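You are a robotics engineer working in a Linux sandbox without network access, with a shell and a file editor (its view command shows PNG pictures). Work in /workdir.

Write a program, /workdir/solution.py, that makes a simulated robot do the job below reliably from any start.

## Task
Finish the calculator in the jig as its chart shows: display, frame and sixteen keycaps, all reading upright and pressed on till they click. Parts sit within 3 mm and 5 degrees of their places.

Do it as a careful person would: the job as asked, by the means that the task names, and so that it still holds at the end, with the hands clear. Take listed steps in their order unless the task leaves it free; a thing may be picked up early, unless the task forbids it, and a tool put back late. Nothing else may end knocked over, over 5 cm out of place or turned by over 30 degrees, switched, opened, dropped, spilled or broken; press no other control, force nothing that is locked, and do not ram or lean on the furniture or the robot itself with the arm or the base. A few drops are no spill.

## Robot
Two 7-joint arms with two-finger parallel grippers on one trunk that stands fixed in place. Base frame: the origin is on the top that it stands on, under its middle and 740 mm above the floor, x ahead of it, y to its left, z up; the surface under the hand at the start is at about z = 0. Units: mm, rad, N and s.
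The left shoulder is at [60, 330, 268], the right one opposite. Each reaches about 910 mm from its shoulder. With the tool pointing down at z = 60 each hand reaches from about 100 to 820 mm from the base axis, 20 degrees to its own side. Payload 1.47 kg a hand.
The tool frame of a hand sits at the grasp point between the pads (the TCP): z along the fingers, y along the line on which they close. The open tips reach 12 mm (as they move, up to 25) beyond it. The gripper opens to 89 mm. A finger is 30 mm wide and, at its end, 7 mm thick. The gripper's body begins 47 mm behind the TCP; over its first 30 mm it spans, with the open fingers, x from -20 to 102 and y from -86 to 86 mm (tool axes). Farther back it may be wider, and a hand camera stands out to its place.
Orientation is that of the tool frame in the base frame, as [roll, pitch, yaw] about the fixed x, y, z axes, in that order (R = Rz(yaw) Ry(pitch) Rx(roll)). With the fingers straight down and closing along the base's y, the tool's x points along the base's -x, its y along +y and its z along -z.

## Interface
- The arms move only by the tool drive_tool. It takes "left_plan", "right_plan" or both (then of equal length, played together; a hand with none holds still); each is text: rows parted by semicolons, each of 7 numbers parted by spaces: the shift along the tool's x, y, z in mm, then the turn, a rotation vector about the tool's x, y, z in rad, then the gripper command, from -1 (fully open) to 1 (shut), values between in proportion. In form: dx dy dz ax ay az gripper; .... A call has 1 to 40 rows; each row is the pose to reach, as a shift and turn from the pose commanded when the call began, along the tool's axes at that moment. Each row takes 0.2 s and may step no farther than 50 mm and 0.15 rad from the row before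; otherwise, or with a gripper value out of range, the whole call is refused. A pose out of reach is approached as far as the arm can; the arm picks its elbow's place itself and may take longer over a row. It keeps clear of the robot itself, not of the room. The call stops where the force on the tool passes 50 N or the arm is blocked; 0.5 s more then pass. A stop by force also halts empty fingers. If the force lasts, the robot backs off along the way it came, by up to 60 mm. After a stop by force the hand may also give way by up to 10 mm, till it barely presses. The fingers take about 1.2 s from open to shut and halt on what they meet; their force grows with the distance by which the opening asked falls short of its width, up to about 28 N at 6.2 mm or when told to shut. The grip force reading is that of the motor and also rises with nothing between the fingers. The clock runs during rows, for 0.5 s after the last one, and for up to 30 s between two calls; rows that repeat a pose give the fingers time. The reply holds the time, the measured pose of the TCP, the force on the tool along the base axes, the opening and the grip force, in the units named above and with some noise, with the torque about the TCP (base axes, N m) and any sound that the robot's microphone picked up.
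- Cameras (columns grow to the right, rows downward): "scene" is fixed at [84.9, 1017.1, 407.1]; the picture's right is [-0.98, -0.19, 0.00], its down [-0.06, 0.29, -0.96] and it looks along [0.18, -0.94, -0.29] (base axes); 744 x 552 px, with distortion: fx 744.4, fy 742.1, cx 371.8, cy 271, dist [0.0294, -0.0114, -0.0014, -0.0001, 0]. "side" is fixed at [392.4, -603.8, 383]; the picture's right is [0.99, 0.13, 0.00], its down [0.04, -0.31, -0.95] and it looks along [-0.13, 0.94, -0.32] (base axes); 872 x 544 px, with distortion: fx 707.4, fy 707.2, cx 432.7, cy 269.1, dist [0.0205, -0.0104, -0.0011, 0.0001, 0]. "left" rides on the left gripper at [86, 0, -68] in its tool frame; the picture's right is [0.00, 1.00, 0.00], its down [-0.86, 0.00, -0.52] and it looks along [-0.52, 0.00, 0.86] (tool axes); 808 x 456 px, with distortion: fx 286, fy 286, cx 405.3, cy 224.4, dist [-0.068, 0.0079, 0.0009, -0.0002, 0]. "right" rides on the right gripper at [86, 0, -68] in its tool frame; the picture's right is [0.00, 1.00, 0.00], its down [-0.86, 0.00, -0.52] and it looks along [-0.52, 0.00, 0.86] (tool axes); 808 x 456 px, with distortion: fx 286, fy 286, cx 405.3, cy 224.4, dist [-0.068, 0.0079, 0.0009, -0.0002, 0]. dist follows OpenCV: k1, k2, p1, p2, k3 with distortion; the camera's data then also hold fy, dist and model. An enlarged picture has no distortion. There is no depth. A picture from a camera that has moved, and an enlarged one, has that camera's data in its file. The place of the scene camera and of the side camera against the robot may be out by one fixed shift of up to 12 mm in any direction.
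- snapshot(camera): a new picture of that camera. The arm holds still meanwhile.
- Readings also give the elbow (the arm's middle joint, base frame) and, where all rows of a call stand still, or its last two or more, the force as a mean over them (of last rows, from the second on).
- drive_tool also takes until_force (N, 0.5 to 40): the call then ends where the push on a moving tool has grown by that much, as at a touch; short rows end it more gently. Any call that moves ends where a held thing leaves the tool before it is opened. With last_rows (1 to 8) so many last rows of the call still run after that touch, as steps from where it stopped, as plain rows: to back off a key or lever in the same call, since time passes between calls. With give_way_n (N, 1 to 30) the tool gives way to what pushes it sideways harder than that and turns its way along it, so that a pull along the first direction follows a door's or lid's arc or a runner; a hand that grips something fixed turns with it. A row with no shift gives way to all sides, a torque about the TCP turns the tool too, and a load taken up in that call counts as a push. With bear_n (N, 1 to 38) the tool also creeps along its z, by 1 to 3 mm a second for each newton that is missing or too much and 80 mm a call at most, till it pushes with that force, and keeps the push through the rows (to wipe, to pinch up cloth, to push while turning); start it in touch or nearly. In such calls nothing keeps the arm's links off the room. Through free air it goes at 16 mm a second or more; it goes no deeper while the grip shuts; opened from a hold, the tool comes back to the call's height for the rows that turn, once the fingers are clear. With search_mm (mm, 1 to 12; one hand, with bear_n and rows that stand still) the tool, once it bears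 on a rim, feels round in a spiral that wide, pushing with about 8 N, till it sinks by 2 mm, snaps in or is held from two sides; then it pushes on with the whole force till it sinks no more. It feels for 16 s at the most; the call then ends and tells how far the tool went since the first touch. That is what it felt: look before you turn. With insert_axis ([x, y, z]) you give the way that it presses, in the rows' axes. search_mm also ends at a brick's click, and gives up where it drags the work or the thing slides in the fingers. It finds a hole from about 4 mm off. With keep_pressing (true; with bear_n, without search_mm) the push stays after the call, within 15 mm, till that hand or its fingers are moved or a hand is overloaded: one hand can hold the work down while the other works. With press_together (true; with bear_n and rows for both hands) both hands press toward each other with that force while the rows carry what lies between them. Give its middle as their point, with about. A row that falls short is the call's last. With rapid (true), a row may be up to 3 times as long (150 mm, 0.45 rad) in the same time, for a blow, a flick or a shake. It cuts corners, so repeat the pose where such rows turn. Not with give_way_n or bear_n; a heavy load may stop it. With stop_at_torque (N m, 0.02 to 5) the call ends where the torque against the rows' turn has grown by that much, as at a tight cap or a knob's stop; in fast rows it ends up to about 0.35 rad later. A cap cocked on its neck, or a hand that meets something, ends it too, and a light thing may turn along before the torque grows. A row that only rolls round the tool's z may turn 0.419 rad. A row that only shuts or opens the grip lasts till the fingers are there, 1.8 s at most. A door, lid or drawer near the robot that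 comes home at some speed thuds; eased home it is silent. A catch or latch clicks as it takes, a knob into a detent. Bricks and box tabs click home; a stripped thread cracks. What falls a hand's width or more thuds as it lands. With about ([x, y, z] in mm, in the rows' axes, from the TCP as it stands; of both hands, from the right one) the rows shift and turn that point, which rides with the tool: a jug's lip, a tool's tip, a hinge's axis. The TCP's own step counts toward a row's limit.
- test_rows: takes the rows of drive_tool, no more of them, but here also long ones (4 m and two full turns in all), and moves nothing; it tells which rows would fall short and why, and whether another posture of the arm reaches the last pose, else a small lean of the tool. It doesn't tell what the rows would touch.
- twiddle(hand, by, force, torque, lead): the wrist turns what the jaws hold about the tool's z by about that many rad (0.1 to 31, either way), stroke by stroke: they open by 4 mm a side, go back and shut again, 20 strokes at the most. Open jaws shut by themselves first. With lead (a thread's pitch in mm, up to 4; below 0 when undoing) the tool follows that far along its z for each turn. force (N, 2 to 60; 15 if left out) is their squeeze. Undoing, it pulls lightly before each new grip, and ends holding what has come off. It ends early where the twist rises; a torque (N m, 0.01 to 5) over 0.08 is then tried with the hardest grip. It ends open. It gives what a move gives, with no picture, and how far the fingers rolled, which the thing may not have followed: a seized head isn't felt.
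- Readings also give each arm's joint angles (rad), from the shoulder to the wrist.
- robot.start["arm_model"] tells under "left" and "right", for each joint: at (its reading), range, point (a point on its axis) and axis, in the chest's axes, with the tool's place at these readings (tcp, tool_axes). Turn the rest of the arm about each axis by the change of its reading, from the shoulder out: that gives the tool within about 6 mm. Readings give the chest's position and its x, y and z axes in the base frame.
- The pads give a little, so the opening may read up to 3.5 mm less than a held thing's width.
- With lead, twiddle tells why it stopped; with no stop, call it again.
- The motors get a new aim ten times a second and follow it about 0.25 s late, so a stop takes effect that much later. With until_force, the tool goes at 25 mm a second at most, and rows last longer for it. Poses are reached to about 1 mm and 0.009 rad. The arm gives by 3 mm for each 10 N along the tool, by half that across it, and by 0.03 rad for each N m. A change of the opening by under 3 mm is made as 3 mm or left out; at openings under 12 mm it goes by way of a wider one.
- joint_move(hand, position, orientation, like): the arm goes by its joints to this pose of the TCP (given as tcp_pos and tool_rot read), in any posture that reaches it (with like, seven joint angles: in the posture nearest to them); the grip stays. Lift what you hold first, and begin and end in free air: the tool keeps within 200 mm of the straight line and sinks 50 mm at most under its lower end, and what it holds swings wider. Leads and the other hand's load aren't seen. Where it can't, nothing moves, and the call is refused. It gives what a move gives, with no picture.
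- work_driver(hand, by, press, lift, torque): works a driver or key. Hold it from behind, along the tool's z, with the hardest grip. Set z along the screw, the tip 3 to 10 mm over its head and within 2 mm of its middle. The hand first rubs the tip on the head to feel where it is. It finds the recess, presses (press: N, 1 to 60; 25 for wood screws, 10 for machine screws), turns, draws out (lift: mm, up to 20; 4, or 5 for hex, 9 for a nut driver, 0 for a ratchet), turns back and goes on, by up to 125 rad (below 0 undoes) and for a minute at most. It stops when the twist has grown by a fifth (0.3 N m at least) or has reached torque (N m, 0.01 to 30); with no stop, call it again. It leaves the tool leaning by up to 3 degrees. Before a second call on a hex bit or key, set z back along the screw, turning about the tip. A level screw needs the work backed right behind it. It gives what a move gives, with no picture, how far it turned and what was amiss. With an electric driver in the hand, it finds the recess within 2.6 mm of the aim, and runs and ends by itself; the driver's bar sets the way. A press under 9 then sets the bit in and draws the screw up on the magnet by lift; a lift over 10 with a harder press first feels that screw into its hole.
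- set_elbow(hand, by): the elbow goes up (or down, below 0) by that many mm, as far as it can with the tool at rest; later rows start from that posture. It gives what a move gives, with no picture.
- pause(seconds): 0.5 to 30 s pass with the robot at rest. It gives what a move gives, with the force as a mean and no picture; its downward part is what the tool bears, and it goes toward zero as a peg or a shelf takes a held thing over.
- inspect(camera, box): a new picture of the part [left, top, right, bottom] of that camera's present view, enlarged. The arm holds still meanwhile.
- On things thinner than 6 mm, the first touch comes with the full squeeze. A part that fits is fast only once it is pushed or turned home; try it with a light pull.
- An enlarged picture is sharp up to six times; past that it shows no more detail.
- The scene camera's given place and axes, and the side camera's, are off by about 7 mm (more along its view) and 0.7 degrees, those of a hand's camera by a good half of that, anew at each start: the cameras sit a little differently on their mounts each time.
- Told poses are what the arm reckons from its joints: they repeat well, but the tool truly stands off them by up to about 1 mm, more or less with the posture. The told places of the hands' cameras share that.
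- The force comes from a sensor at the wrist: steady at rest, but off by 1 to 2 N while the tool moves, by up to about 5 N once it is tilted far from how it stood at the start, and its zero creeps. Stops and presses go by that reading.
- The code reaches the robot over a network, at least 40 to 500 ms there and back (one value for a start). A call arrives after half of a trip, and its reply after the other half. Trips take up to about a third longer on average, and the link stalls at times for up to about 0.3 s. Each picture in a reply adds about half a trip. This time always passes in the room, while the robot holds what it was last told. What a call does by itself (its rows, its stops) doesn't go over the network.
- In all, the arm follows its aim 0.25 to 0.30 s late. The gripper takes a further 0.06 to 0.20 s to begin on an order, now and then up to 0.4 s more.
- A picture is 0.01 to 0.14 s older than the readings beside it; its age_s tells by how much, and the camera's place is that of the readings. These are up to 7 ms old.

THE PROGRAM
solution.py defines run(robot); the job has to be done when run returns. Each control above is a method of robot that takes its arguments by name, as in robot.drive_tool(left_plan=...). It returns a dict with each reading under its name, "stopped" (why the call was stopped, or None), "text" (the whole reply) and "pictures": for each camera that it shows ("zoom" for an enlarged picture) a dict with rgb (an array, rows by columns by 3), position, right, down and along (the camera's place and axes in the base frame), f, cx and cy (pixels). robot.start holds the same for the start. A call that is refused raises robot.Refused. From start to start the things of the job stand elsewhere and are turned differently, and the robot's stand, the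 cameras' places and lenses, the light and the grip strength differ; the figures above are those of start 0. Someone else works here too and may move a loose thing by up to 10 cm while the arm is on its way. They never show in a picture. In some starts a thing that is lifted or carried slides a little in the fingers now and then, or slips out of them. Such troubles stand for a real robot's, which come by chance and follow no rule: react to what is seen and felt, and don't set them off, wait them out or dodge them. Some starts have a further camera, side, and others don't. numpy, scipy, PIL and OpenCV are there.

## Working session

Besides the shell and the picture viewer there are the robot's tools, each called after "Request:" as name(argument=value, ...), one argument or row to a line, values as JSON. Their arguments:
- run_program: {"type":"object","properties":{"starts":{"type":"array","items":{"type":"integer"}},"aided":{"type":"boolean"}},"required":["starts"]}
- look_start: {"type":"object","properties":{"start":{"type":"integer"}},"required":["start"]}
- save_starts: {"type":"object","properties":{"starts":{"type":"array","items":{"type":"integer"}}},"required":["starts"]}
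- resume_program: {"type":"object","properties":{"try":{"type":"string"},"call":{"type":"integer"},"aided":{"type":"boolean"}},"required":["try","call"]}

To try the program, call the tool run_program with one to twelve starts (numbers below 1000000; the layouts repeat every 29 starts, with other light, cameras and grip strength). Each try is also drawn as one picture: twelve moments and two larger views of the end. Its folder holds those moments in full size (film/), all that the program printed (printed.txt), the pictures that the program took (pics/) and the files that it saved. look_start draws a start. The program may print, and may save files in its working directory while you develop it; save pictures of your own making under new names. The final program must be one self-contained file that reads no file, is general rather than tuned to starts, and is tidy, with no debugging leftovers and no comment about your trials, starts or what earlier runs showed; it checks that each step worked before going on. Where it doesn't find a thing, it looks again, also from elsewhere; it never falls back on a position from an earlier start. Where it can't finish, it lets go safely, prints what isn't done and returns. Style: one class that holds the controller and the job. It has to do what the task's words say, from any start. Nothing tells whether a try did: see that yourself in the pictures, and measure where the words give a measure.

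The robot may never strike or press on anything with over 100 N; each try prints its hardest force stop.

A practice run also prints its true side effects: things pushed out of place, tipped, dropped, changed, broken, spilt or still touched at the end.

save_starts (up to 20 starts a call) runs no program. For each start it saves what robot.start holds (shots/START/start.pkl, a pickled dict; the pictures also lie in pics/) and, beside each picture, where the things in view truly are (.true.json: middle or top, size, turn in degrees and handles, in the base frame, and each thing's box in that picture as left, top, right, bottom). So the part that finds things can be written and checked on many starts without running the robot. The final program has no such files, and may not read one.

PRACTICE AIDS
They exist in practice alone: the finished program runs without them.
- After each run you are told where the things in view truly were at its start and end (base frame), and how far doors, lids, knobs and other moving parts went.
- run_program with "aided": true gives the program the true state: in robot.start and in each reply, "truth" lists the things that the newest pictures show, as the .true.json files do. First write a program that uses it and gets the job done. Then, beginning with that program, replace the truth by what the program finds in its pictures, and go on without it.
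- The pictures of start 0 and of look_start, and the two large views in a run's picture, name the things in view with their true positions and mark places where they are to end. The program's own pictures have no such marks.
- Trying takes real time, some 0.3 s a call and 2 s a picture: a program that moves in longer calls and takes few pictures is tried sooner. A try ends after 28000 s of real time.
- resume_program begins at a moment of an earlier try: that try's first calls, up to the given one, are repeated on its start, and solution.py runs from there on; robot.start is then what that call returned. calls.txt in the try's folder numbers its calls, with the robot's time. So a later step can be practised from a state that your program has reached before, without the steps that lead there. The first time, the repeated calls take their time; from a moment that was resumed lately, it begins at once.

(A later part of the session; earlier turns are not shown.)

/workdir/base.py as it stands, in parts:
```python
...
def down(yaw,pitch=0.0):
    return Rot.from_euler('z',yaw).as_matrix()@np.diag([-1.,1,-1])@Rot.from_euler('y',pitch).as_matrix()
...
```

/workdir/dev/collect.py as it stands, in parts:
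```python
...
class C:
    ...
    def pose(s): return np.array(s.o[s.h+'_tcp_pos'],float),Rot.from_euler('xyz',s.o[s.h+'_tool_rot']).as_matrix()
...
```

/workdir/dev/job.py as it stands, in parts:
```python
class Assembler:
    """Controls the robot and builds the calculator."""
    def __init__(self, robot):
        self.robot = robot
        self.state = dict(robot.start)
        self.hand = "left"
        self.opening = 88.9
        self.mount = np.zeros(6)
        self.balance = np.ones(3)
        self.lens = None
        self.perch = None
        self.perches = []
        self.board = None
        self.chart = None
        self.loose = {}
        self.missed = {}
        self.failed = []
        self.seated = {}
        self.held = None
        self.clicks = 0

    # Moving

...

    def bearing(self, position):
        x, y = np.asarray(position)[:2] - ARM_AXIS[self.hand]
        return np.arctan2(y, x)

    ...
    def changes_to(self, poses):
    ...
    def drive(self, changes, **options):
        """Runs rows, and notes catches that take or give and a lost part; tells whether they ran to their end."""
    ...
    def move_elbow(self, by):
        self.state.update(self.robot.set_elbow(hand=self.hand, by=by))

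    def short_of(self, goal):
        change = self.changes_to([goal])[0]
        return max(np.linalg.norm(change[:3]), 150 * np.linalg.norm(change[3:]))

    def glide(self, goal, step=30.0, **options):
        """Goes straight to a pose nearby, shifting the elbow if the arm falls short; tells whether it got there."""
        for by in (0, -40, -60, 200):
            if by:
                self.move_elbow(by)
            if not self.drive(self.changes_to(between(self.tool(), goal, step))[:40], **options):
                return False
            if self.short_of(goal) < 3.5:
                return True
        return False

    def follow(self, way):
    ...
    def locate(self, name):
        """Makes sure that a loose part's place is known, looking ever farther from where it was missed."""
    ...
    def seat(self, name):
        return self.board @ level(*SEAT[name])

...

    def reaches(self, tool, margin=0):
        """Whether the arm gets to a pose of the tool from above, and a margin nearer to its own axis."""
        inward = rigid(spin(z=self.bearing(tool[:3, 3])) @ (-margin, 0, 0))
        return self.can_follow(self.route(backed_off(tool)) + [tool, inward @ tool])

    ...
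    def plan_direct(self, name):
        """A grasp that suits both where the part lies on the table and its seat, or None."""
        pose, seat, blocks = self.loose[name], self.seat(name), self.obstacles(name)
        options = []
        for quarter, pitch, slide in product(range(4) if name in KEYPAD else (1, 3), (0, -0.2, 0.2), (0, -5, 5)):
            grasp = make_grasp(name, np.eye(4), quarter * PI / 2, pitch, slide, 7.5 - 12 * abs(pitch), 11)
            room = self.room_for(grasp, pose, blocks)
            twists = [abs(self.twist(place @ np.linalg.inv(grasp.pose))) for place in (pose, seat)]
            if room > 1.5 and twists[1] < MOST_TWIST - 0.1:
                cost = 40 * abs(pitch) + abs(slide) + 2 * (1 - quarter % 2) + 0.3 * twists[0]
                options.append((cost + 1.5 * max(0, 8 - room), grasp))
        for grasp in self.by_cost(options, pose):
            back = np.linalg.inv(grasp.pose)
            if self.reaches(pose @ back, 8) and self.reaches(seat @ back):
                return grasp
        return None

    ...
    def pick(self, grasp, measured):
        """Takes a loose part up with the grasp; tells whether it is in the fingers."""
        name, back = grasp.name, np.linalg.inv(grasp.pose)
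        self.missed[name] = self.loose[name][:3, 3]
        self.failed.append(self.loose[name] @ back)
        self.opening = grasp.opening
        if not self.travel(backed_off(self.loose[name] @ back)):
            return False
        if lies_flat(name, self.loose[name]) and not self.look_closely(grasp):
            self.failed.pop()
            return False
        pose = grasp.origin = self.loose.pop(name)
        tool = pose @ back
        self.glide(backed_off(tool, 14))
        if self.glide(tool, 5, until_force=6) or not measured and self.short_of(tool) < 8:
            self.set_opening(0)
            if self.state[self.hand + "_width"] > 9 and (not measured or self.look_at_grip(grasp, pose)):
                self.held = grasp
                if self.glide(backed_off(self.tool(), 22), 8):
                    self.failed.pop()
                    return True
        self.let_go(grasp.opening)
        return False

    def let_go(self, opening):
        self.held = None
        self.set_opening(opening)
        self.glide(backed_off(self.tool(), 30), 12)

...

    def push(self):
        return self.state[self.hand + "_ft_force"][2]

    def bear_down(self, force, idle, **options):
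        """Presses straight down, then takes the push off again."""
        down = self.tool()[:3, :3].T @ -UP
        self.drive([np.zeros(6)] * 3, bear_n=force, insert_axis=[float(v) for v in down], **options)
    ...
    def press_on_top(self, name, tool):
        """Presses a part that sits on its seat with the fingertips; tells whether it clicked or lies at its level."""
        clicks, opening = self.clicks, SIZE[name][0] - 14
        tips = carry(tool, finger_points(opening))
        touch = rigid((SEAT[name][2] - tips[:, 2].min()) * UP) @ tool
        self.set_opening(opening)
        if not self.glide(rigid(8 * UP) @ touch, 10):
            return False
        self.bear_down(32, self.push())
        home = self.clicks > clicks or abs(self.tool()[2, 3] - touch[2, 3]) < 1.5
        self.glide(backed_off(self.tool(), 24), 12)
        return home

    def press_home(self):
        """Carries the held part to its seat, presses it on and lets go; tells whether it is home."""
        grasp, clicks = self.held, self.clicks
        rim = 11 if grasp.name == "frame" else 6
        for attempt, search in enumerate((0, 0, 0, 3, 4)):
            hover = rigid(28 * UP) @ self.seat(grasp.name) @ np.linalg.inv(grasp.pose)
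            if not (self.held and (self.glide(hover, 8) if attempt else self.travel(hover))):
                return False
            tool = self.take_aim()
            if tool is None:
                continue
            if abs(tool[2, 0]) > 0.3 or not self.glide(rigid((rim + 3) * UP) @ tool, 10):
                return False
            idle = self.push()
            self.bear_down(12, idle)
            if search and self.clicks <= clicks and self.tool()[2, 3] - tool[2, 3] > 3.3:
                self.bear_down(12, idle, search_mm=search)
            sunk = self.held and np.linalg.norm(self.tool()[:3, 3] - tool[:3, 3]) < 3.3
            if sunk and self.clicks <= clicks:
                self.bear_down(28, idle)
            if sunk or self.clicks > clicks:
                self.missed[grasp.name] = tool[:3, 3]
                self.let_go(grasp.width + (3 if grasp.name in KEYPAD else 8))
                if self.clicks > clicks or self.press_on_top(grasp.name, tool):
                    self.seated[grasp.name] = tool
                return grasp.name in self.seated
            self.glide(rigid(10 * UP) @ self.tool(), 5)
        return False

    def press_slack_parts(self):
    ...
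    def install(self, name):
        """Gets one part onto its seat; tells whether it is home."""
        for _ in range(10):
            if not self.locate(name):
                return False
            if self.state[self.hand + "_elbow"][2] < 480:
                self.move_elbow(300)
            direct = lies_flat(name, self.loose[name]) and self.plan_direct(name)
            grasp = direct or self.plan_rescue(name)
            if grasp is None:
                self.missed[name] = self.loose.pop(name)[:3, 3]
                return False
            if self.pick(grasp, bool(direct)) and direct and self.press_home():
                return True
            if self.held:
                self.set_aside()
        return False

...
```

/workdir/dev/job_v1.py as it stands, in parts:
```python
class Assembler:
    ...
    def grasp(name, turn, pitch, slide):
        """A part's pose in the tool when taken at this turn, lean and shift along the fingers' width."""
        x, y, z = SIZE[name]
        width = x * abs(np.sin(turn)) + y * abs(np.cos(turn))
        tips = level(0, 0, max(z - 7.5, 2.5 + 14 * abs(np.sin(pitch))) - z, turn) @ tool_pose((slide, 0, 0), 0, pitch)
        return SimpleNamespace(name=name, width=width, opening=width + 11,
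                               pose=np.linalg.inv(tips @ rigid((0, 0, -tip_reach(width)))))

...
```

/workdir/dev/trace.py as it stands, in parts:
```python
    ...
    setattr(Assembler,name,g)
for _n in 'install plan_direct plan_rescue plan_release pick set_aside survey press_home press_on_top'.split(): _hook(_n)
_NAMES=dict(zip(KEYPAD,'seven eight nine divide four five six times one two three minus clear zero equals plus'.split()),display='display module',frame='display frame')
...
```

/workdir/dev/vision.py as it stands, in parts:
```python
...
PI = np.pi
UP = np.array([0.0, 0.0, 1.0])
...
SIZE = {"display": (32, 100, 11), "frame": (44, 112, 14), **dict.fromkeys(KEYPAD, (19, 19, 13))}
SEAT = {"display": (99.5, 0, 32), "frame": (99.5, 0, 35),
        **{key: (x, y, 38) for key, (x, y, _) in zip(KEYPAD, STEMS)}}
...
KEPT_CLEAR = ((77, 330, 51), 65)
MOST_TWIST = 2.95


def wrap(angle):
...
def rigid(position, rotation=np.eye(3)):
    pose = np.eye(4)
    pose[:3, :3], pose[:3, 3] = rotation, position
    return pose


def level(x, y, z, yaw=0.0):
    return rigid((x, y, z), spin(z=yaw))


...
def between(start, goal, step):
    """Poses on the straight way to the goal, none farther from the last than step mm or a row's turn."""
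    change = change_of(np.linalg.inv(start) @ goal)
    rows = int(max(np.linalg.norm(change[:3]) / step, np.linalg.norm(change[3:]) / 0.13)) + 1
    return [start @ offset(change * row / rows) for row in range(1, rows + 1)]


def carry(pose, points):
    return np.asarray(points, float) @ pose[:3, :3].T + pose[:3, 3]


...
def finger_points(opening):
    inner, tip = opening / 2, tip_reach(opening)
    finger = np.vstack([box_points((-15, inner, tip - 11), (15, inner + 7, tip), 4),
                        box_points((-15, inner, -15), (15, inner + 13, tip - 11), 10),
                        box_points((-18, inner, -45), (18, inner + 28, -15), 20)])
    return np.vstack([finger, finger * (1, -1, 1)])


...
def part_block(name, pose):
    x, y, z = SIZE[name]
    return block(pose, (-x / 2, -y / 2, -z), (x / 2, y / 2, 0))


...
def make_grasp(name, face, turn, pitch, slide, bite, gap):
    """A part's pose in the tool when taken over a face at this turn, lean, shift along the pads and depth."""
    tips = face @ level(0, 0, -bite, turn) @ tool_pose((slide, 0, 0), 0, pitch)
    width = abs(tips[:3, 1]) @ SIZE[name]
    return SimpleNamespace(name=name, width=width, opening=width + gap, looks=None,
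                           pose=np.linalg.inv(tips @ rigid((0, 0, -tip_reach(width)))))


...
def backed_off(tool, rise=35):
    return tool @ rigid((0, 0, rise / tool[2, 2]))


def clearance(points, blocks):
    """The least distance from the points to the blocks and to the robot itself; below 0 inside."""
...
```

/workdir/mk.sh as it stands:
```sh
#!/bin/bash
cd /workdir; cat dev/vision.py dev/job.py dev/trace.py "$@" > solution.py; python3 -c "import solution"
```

```bash
cd /workdir && python3 - <<'E'
j=open('dev/job.py').read()
def rep(a,b,n=1):
    global j
    assert j.count(a)==n,(a,j.count(a))
    j=j.replace(a,b)
rep('''        for by in (0, -40, -60, 200):
            if by:
                self.move_elbow(by)
            if not self.drive(self.changes_to(between(self.tool(), goal, step))[:40], **options):
                return False
            if self.short_of(goal) < 3.5:
                return True
        return False
''','''        for by in (0, -40, -60, 200):
            if by:
                self.move_elbow(by)
            if not self.drive(self.changes_to(between(self.tool(), goal, step))[:40], **options):
                return False
            if self.short_of(goal) < 3.5 or self.push() > 6:
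                break
        return self.short_of(goal) < 3.5
''')
rep('''    def push(self):
        return self.state[self.hand + "_ft_force"][2]

''','')
rep('''    def bearing(self, position):
''','''    def push(self):
        """The upward force on the tool."""
        return self.state[self.hand + "_ft_force"][2]

    def bearing(self, position):
''')
rep('''    def reaches(self, tool, margin=0):
''','''    def suits_seat(self, grasp, margin):
        """Whether the hand would stand nearly upright at the seat, its fingers a margin off the fitted parts."""
        tool = self.seat(grasp.name) @ np.linalg.inv(grasp.pose)
        fitted = [part_block(name, self.seat(name)) for name in self.seated]
        return (abs(tool[2, 0]) < 0.3 and abs(self.twist(tool)) < MOST_TWIST - 0.05 * margin
                and clearance(carry(tool, finger_points(round(grasp.width))), fitted) > margin)

    def reaches(self, tool, margin=0):
''')
rep('''            twists = [abs(self.twist(place @ np.linalg.inv(grasp.pose))) for place in (pose, seat)]
            if room > 1.5 and twists[1] < MOST_TWIST - 0.1:
                cost = 40 * abs(pitch) + abs(slide) + 2 * (1 - quarter % 2) + 0.3 * twists[0]
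''','''            if room > 1.5 and self.suits_seat(grasp, 1.5):
                twist = abs(self.twist(pose @ np.linalg.inv(grasp.pose)))
                cost = 40 * abs(pitch) + abs(slide) + 2 * (1 - quarter % 2) + 0.3 * twist
''')
rep('''            if abs(tool[2, 0]) > 0.3 or not self.glide(rigid((rim + 3) * UP) @ tool, 10):
                return False
            idle = self.push()
''','''            idle = self.push()
            if not (self.suits_seat(grasp, 0.5) and self.glide(rigid((rim + 3) * UP) @ tool, 10)):
                self.glide(hover, 8)
                return False
''')
rep('''            if sunk or self.clicks > clicks:
''','''            if sunk or self.clicks > clicks or not self.comes_free(idle):
''')
rep('''            self.glide(rigid(10 * UP) @ self.tool(), 5)
        return False
''','''            self.glide(rigid(8 * UP) @ self.tool(), 5)
        return False
''')
rep('''        self.glide(backed_off(tool, 14))
        if self.glide''','''        self.glide(backed_off(tool, 14))
        idle = self.push()
        if self.glide''')
rep('''                if self.glide(backed_off(self.tool(), 22), 8):
''','''                if self.comes_free(idle) and self.glide(backed_off(self.tool(), 18), 8):
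''')
rep('''    def let_go(self, opening):
''','''    def comes_free(self, idle):
        """Lifts the held part a little; if the calculator's weight comes along, sets it back down."""
        start = self.tool()
        self.drive(self.changes_to([backed_off(start, 5)] * 4))
        if idle - self.push() < 1.4:
            return True
        self.glide(start, 2)
        return False

    def let_go(self, opening):
''')
open('dev/job.py','w').write(j)
t=open('dev/trace.py').read()
t=t.replace("'install plan_direct","'comes_free install plan_direct")
open('dev/trace.py','w').write(t)
E
./mk.sh; cat > /tmp/t_seat.py <<'E'
src=open('/workdir/dev/vision.py').read()+open('/workdir/dev/job.py').read()
exec(src)
s=Assembler(SimpleNamespace(start={})); s.board=level(308,120,0); s.seated={k:0 for k in SIZE if k!='5'}
for q,p,sl in product((0,1),(0,-0.2),(0,-1,1,-2,2,-5)):
    g=make_grasp('5',np.eye(4),q*PI/2,p,sl,7.5-12*abs(p),11); tool=s.seat('5')@np.linalg.inv(g.pose)
    print(q,p,sl,g.pose[:3,3].round(1),round(clearance(carry(tool,finger_points(19)),[part_block(n,s.seat(n)) for n in s.seated]),2))
s.seated={'display':0}
for p,sl in product((0,-0.2),(0,5)):
    g=make_grasp('frame',np.eye(4),PI/2,p,sl,7.5-12*abs(p),11); print(s.suits_seat(g,1.5))
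s.seated={}; print(s.suits_seat(make_grasp('display',np.eye(4),PI/2,0,0,7.5,11),1.5))
E
python3 /tmp/t_seat.py
```

```text
0 0 0 [ 0.  -0.  17.5] 2.0
0 0 -1 [ 1.  -0.  17.5] 2.0
0 0 1 [-1.  -0.  17.5] 2.0
0 0 -2 [ 2.  -0.  17.5] 2.0
0 0 2 [-2.  -0.  17.5] 2.0
0 0 -5 [ 5.  -0.  17.5] 0.0
0 -0.2 0 [-1. -0. 20.] 2.0
0 -0.2 -1 [-0.  -0.  19.8] 2.0
0 -0.2 1 [-2.  -0.  20.2] 2.0
0 -0.2 -2 [ 0.9 -0.  19.6] 2.0
0 -0.2 2 [-3.  -0.  20.4] 1.34
0 -0.2 -5 [ 3.9 -0.  19. ] 0.0
1 0 0 [ 0.   0.  17.5] 3.0
1 0 -1 [ 1.   0.  17.5] 2.5
1 0 1 [-1.   0.  17.5] 2.5
1 0 -2 [ 2.   0.  17.5] 1.5
1 0 2 [-2.   0.  17.5] 1.5
1 0 -5 [ 5.   0.  17.5] 0.0
1 -0.2 0 [-1. -0. 20.] 2.34
1 -0.2 -1 [-0.   0.  19.8] 2.8
1 -0.2 1 [-2.  -0.  20.2] 1.34
1 -0.2 -2 [ 0.9 -0.  19.6] 1.8
1 -0.2 2 [-3.  -0.  20.4] 0.34
1 -0.2 -5 [ 3.9 -0.  19. ] 0.0
True
True
True
True
True
```

```bash
cd /workdir && python3 - <<'E'
j=open('dev/job.py').read()
def rep(a,b,n=1):
    global j
    assert j.count(a)==n,(a,j.count(a))
    j=j.replace(a,b)
rep('''        touch = rigid((SEAT[name][2] - tips[:, 2].min()) * UP) @ tool
''','''        touch = rigid(self.seat(name)[:3, 3] - tips[tips[:, 2] < tips[:, 2].min() + 0.5].mean(0)) @ tool
''')
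rep('''        self.clicks = 0
''','''        self.clicks = 0
        self.tries = 0
''')
rep('''        for _ in range(10):
            if not self.locate(name):
''','''        for _ in range(10):
            self.tries += 1
            if self.tries > MOST_TRIES:
                raise RuntimeError("too many tries have failed")
            if not self.locate(name):
''')
open('dev/job.py','w').write(j)
v=open('dev/vision.py').read()
v=v.replace("MOST_TWIST = 2.95\n","MOST_TWIST = 2.95\nMOST_TRIES = 90\n")
open('dev/vision.py','w').write(v)
E
./mk.sh; for s in 65 64 66 81 82 86 71 80 84 59; do echo -n "$s: $(grep -c 'plan_direct\|plan_rescue' runs/025_start$s/log.txt) "; done; echo; ./ev.sh 64 86 | cut -c1-140
```

```text
65: 22 64: 28 66: 22 81: 29 82: 25 86: 35 71: 24 80: 21 84: 22 59: 19 
== /workdir/runs/025_start64
 142 268 plan_direct 7 -> None
 142 316 plan_rescue 7 -> (7 w19.0 [-2.16 -0. 21.05] r-0.48/0.0)
 209 361 bear_down 12 0.4  (([352.5, 311.6, 56.8]), 3)
 212 363 install 7 -> True
 233 STOPPED <[341.6 274.1 78.9] h-1.40 p-0.00> row 21 : the held thing left the tool; the commanded pose is now the measured one
 233 381 press_home -> False
 box 8 0.8 [310.4 235.8 32.7]
 250 409 all_round 8 [333. 266. 80.] -> (([310.4, 235.8, 32.7]), 'tilt 122') true [310.0, 236.0, 33.0] tilt 121
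 250 422 plan_rescue 8 -> (8 w19.0 [ 4.75 -0. 29.87] r0.88/0.0)
 box 8 0.81 [341.2 129.4 9.9]
 304 464 all_round 8 [314. 127. 29.] -> (([341.2, 129.4, 9.9]), 'tilt 89') true [341.0, 129.0, 10.0] tilt 90
 314 475 plan_rescue 8 -> (8 w19.0 [ 6.78 0. 24.62] r0.94/-0.0)
 367 515 all_round 8 [329. 128. 27.] -> (([348.2, 130.5, 6.5]), 'tilt 0') true [348.0, 130.0, 7.0] tilt 0
 396 544 bear_down 12 0.6  (([352.4, 284.1, 55.4]), 4)
 399 546 install 8 -> True
 423 574 plan_direct / -> (/ w19.0 [ 3.89 -0. 19.01] r-0.20/0.0)
 428 578 pick (/ w19.0 [ 3.89 -0. 19.01] r-0.20/0.0) True -> False
 445 598 all_round / [72. 74. 13.] -> (([141.3, 54.2, 6.5]), 'tilt 0') true [141.0, 54.0, 7.0] tilt 0
 475 623 bear_down 12 0.2  (([351.8, 228.3, 55.4]), 6)
 478 625 install / -> True
 677 817 plan_direct C -> (C w19.0 [-1.01 -0. 20. ] r-0.20/0.0)
 693 STOPPED <[265.5 236.8 87.8] h0.58 p-0.00> row 15 : the held thing left the tool; the commanded pose is now the measured one
 693 829 press_home -> False
 box C 0.49 [265.5 313.9 14.9]
 710 851 all_round C [262. 231. 87.] -> None true [172.0, 260.0, 10.0] tilt 90
 742 899 survey 1 -> None
 770 948 survey -1 -> None
 box C 0.47 [266.8 227. 18.1]
 792 968 all_round C [319. 200. 0.] -> None true [172.0, 260.0, 10.0] tilt 90
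 box C 0.81 [172.3 260.1 10. ]
 814 988 all_round C [179. 200. 0.] -> (([172.3, 260.1, 10. ]), 'tilt 90') true [172.0, 260.0, 10.0] tilt 90
 822 1000 plan_rescue C -> (C w13.0 [ 0.4 6.5 26.9] r0.00/0.0)
 box C 0.84 [201.7 131.6 9.7]
 878 1037 all_round C [216. 145. 29.] -> (([201.7, 131.6, 9.7]), 'tilt 90') true [202.0, 132.0, 10.0] tilt 90
 878 1047 plan_rescue C -> (C w19.0 [-6.77 0. 25.67] r-0.98/0.0)
 934 1077 all_round C [210. 116. 33.] -> (([203.2, 125.5, 6.5]), 'tilt 0') true [203.0, 125.0, 7.0] tilt 0
 958 STOPPED <[215.7 155.2 73.7] h-1.91 p0.01> row 6 : the held thing left the tool; the commanded pose is now the measured one
 958 1092 press_home -> False
 974 1112 all_round C [213. 147. 66.] -> (([210.2, 143. , 6.5]), 'tilt 0') true [210.0, 143.0, 7.0] tilt 0
 1009 1139 bear_down 12 0.2  (([265.2, 311.8, 55.5]), 15)
 1018 1144 bear_down 32 0.2  (([266.3, 312.4, 62.4]), 15)
 1020 STOPPED <[265.4 312.1 77.7] h1.56 p0.00> row 3 : the held thing left the tool; the commanded pose is now the measured one
 1020 1145 press_on_top C <[265.7 312.4 54.9] h1.56 p-0.00> -> True
 1020 1145 install C -> True
worst check    check 1.6 frame 0.87 [ 0.55 -0.54  0.  ]
The calculator is finished.
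== /workdir/runs/025_start86
 97 STOPPED <[410.9 556.9 80.3] h1.57 p0.01> row 5 : the held thing left the tool; the commanded pose is now the measured one
 97 208 press_home -> False
 113 232 all_round display [412. 585. 80.] -> (([412.8, 606.9, 5.5]), 'tilt 0') true [413.0, 607.0, 6.0] tilt 0
 142 258 bear_down 12 -0.1  (([407.1, 470. , 51.2]), 0)
 144 261 bear_down 28 -0.1  (([407.2, 470. , 50.8]), 1)
 147 263 install display -> True
 163 STOPPED <[415.9 425. 79.7] h-0.82 p0.00> row 21 : the held thing left the tool; the commanded pose is now the measured one
 163 286 press_home -> False
 box frame 0.82 [400.5 380.1 18.8]
 179 332 all_round frame [417. 416. 80.] -> (([400.5, 380.1, 18.8]), 'tilt 21') true [401.0, 380.0, 19.0] tilt 22
 179 351 plan_rescue frame -> (frame w44.0 [30. 0. 18.94] r0.00/0.0)
 248 391 bear_down 12 0.1  (([407.3, 470.3, 52.3]), 1)
 250 393 bear_down 28 0.1  (([407.5, 470.4, 51.5]), 2)
 253 395 install frame -> True
 279 424 plan_direct 8 -> None
 279 444 plan_rescue 8 -> (8 w23.3 [ 3.57 -0. 19.71] r-0.61/-18.6)
 325 471 pick (8 w19.0 [ 0. 0. 17.5] r0.00/0.0) True -> False
 327 479 plan_direct 8 -> (8 w19.0 [-1.01 -0. 20. ] r-0.20/0.0)
 346 495 take_aim -> <[351.1 489.2 57.2] h1.58 p-0.20> [[-0.1, -0.3]]
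 350 499 bear_down 12 0.1  (([351.4, 488.3, 57.2]), 4)
 352 500 install 8 -> True
 352 505 plan_direct 9 -> (9 w19.0 [-1.01 -0. 20. ] r-0.20/0.0)
 373 STOPPED <[289.5 318.5 59.9] h0.29 p-0.00> row 17 : the held thing left the tool; the commanded pose is now the measured one
 373 520 press_home -> False
 390 539 all_round 9 [284. 308. 60.] -> (([303.1, 275.2, 6.5]), 'tilt 0') true [304.0, 276.0, 7.0] tilt 0
 416 562 bear_down 12 0.2  (([351.6, 455.4, 55.5]), 5)
 419 564 install 9 -> True
 445 595 plan_direct 4 -> (4 w19.0 [ 1.01 -0. 20. ] r0.20/-0.0)
 460 STOPPED <[270. 309.1 54.8] h1.57 p0.20> row 3 : the held thing left the tool; the commanded pose is now the measured one
 464 608 pick (4 w19.0 [ 0.98 0.26 20.91] r0.20/-0.2) True -> False
 479 631 all_round 4 [270. 310. 48.] -> (([275.3, 313.9, 6.5]), 'tilt 0') true [276.0, 314.0, 7.0] tilt 0
 507 657 bear_down 12 0.6  (([322.9, 511.2, 55.7]), 7)
 510 659 install 4 -> True
 532 689 plan_direct 6 -> None
 532 716 plan_rescue 6 -> (6 w19.0 [-1.54 0. 20.77] r-0.34/0.0)
 553 720 pick (6 w19.0 [-1.54 0. 20.77] r-0.34/0.0) False -> False
 571 736 all_round 6 [213. 344. 13.] -> (([137.4, 399.5, 6.5]), 'tilt 0') true [139.0, 399.0, 7.0] tilt 0
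 576 738 plan_direct 6 -> None
 576 759 plan_rescue 6 -> (6 w23.3 [ 3.57 -0. 19.71] r-0.61/18.6)
 625 786 pick (6 w19.0 [-0. -0. 17.5] r-0.00/-0.0) True -> False
 646 804 bear_down 12 0.2  (([322.7, 456.8, 56.6]), 9)
 649 805 install 6 -> True
 886 989 plan_direct + -> None
 886 1005 plan_rescue + -> (+ w19.0 [10. -0. 17.5] r0.00/0.0)
 908 1011 move_elbow -40 -> None 0.44
 910 1012 move_elbow -60 -> None 0.44
 912 1013 move_elbow 200 -> None 0.44
 915 1014 move_elbow -40 -> None 0.42
 917 1015 move_elbow -60 -> None 0.42
 919 1016 move_elbow 200 -> None 0.42
 922 1017 pick (+ w19.0 [10. -0. 17.5] r0.00/0.0) False -> False
 936 1033 all_round + [254. 370. 13.] -> (([254.6, 370.1, 6.5]), 'tilt 0')
 941 1035 plan_direct + -> None
 941 1050 plan_rescue + -> (+ w19.0 [-10. 0. 17.5] r-0.00/0.0)
 993 1079 bear_down 12 0.6  (([263.8, 428. , 57.8]), 17)
 995 1081 bear_down 28 0.6  (([264.4, 428.2, 56.6]), 18)
 998 1082 install + -> True
worst check    check 1.6 frame 0.65 [ 0.23 -0.43 -0.01]
The calculator is finished.
```

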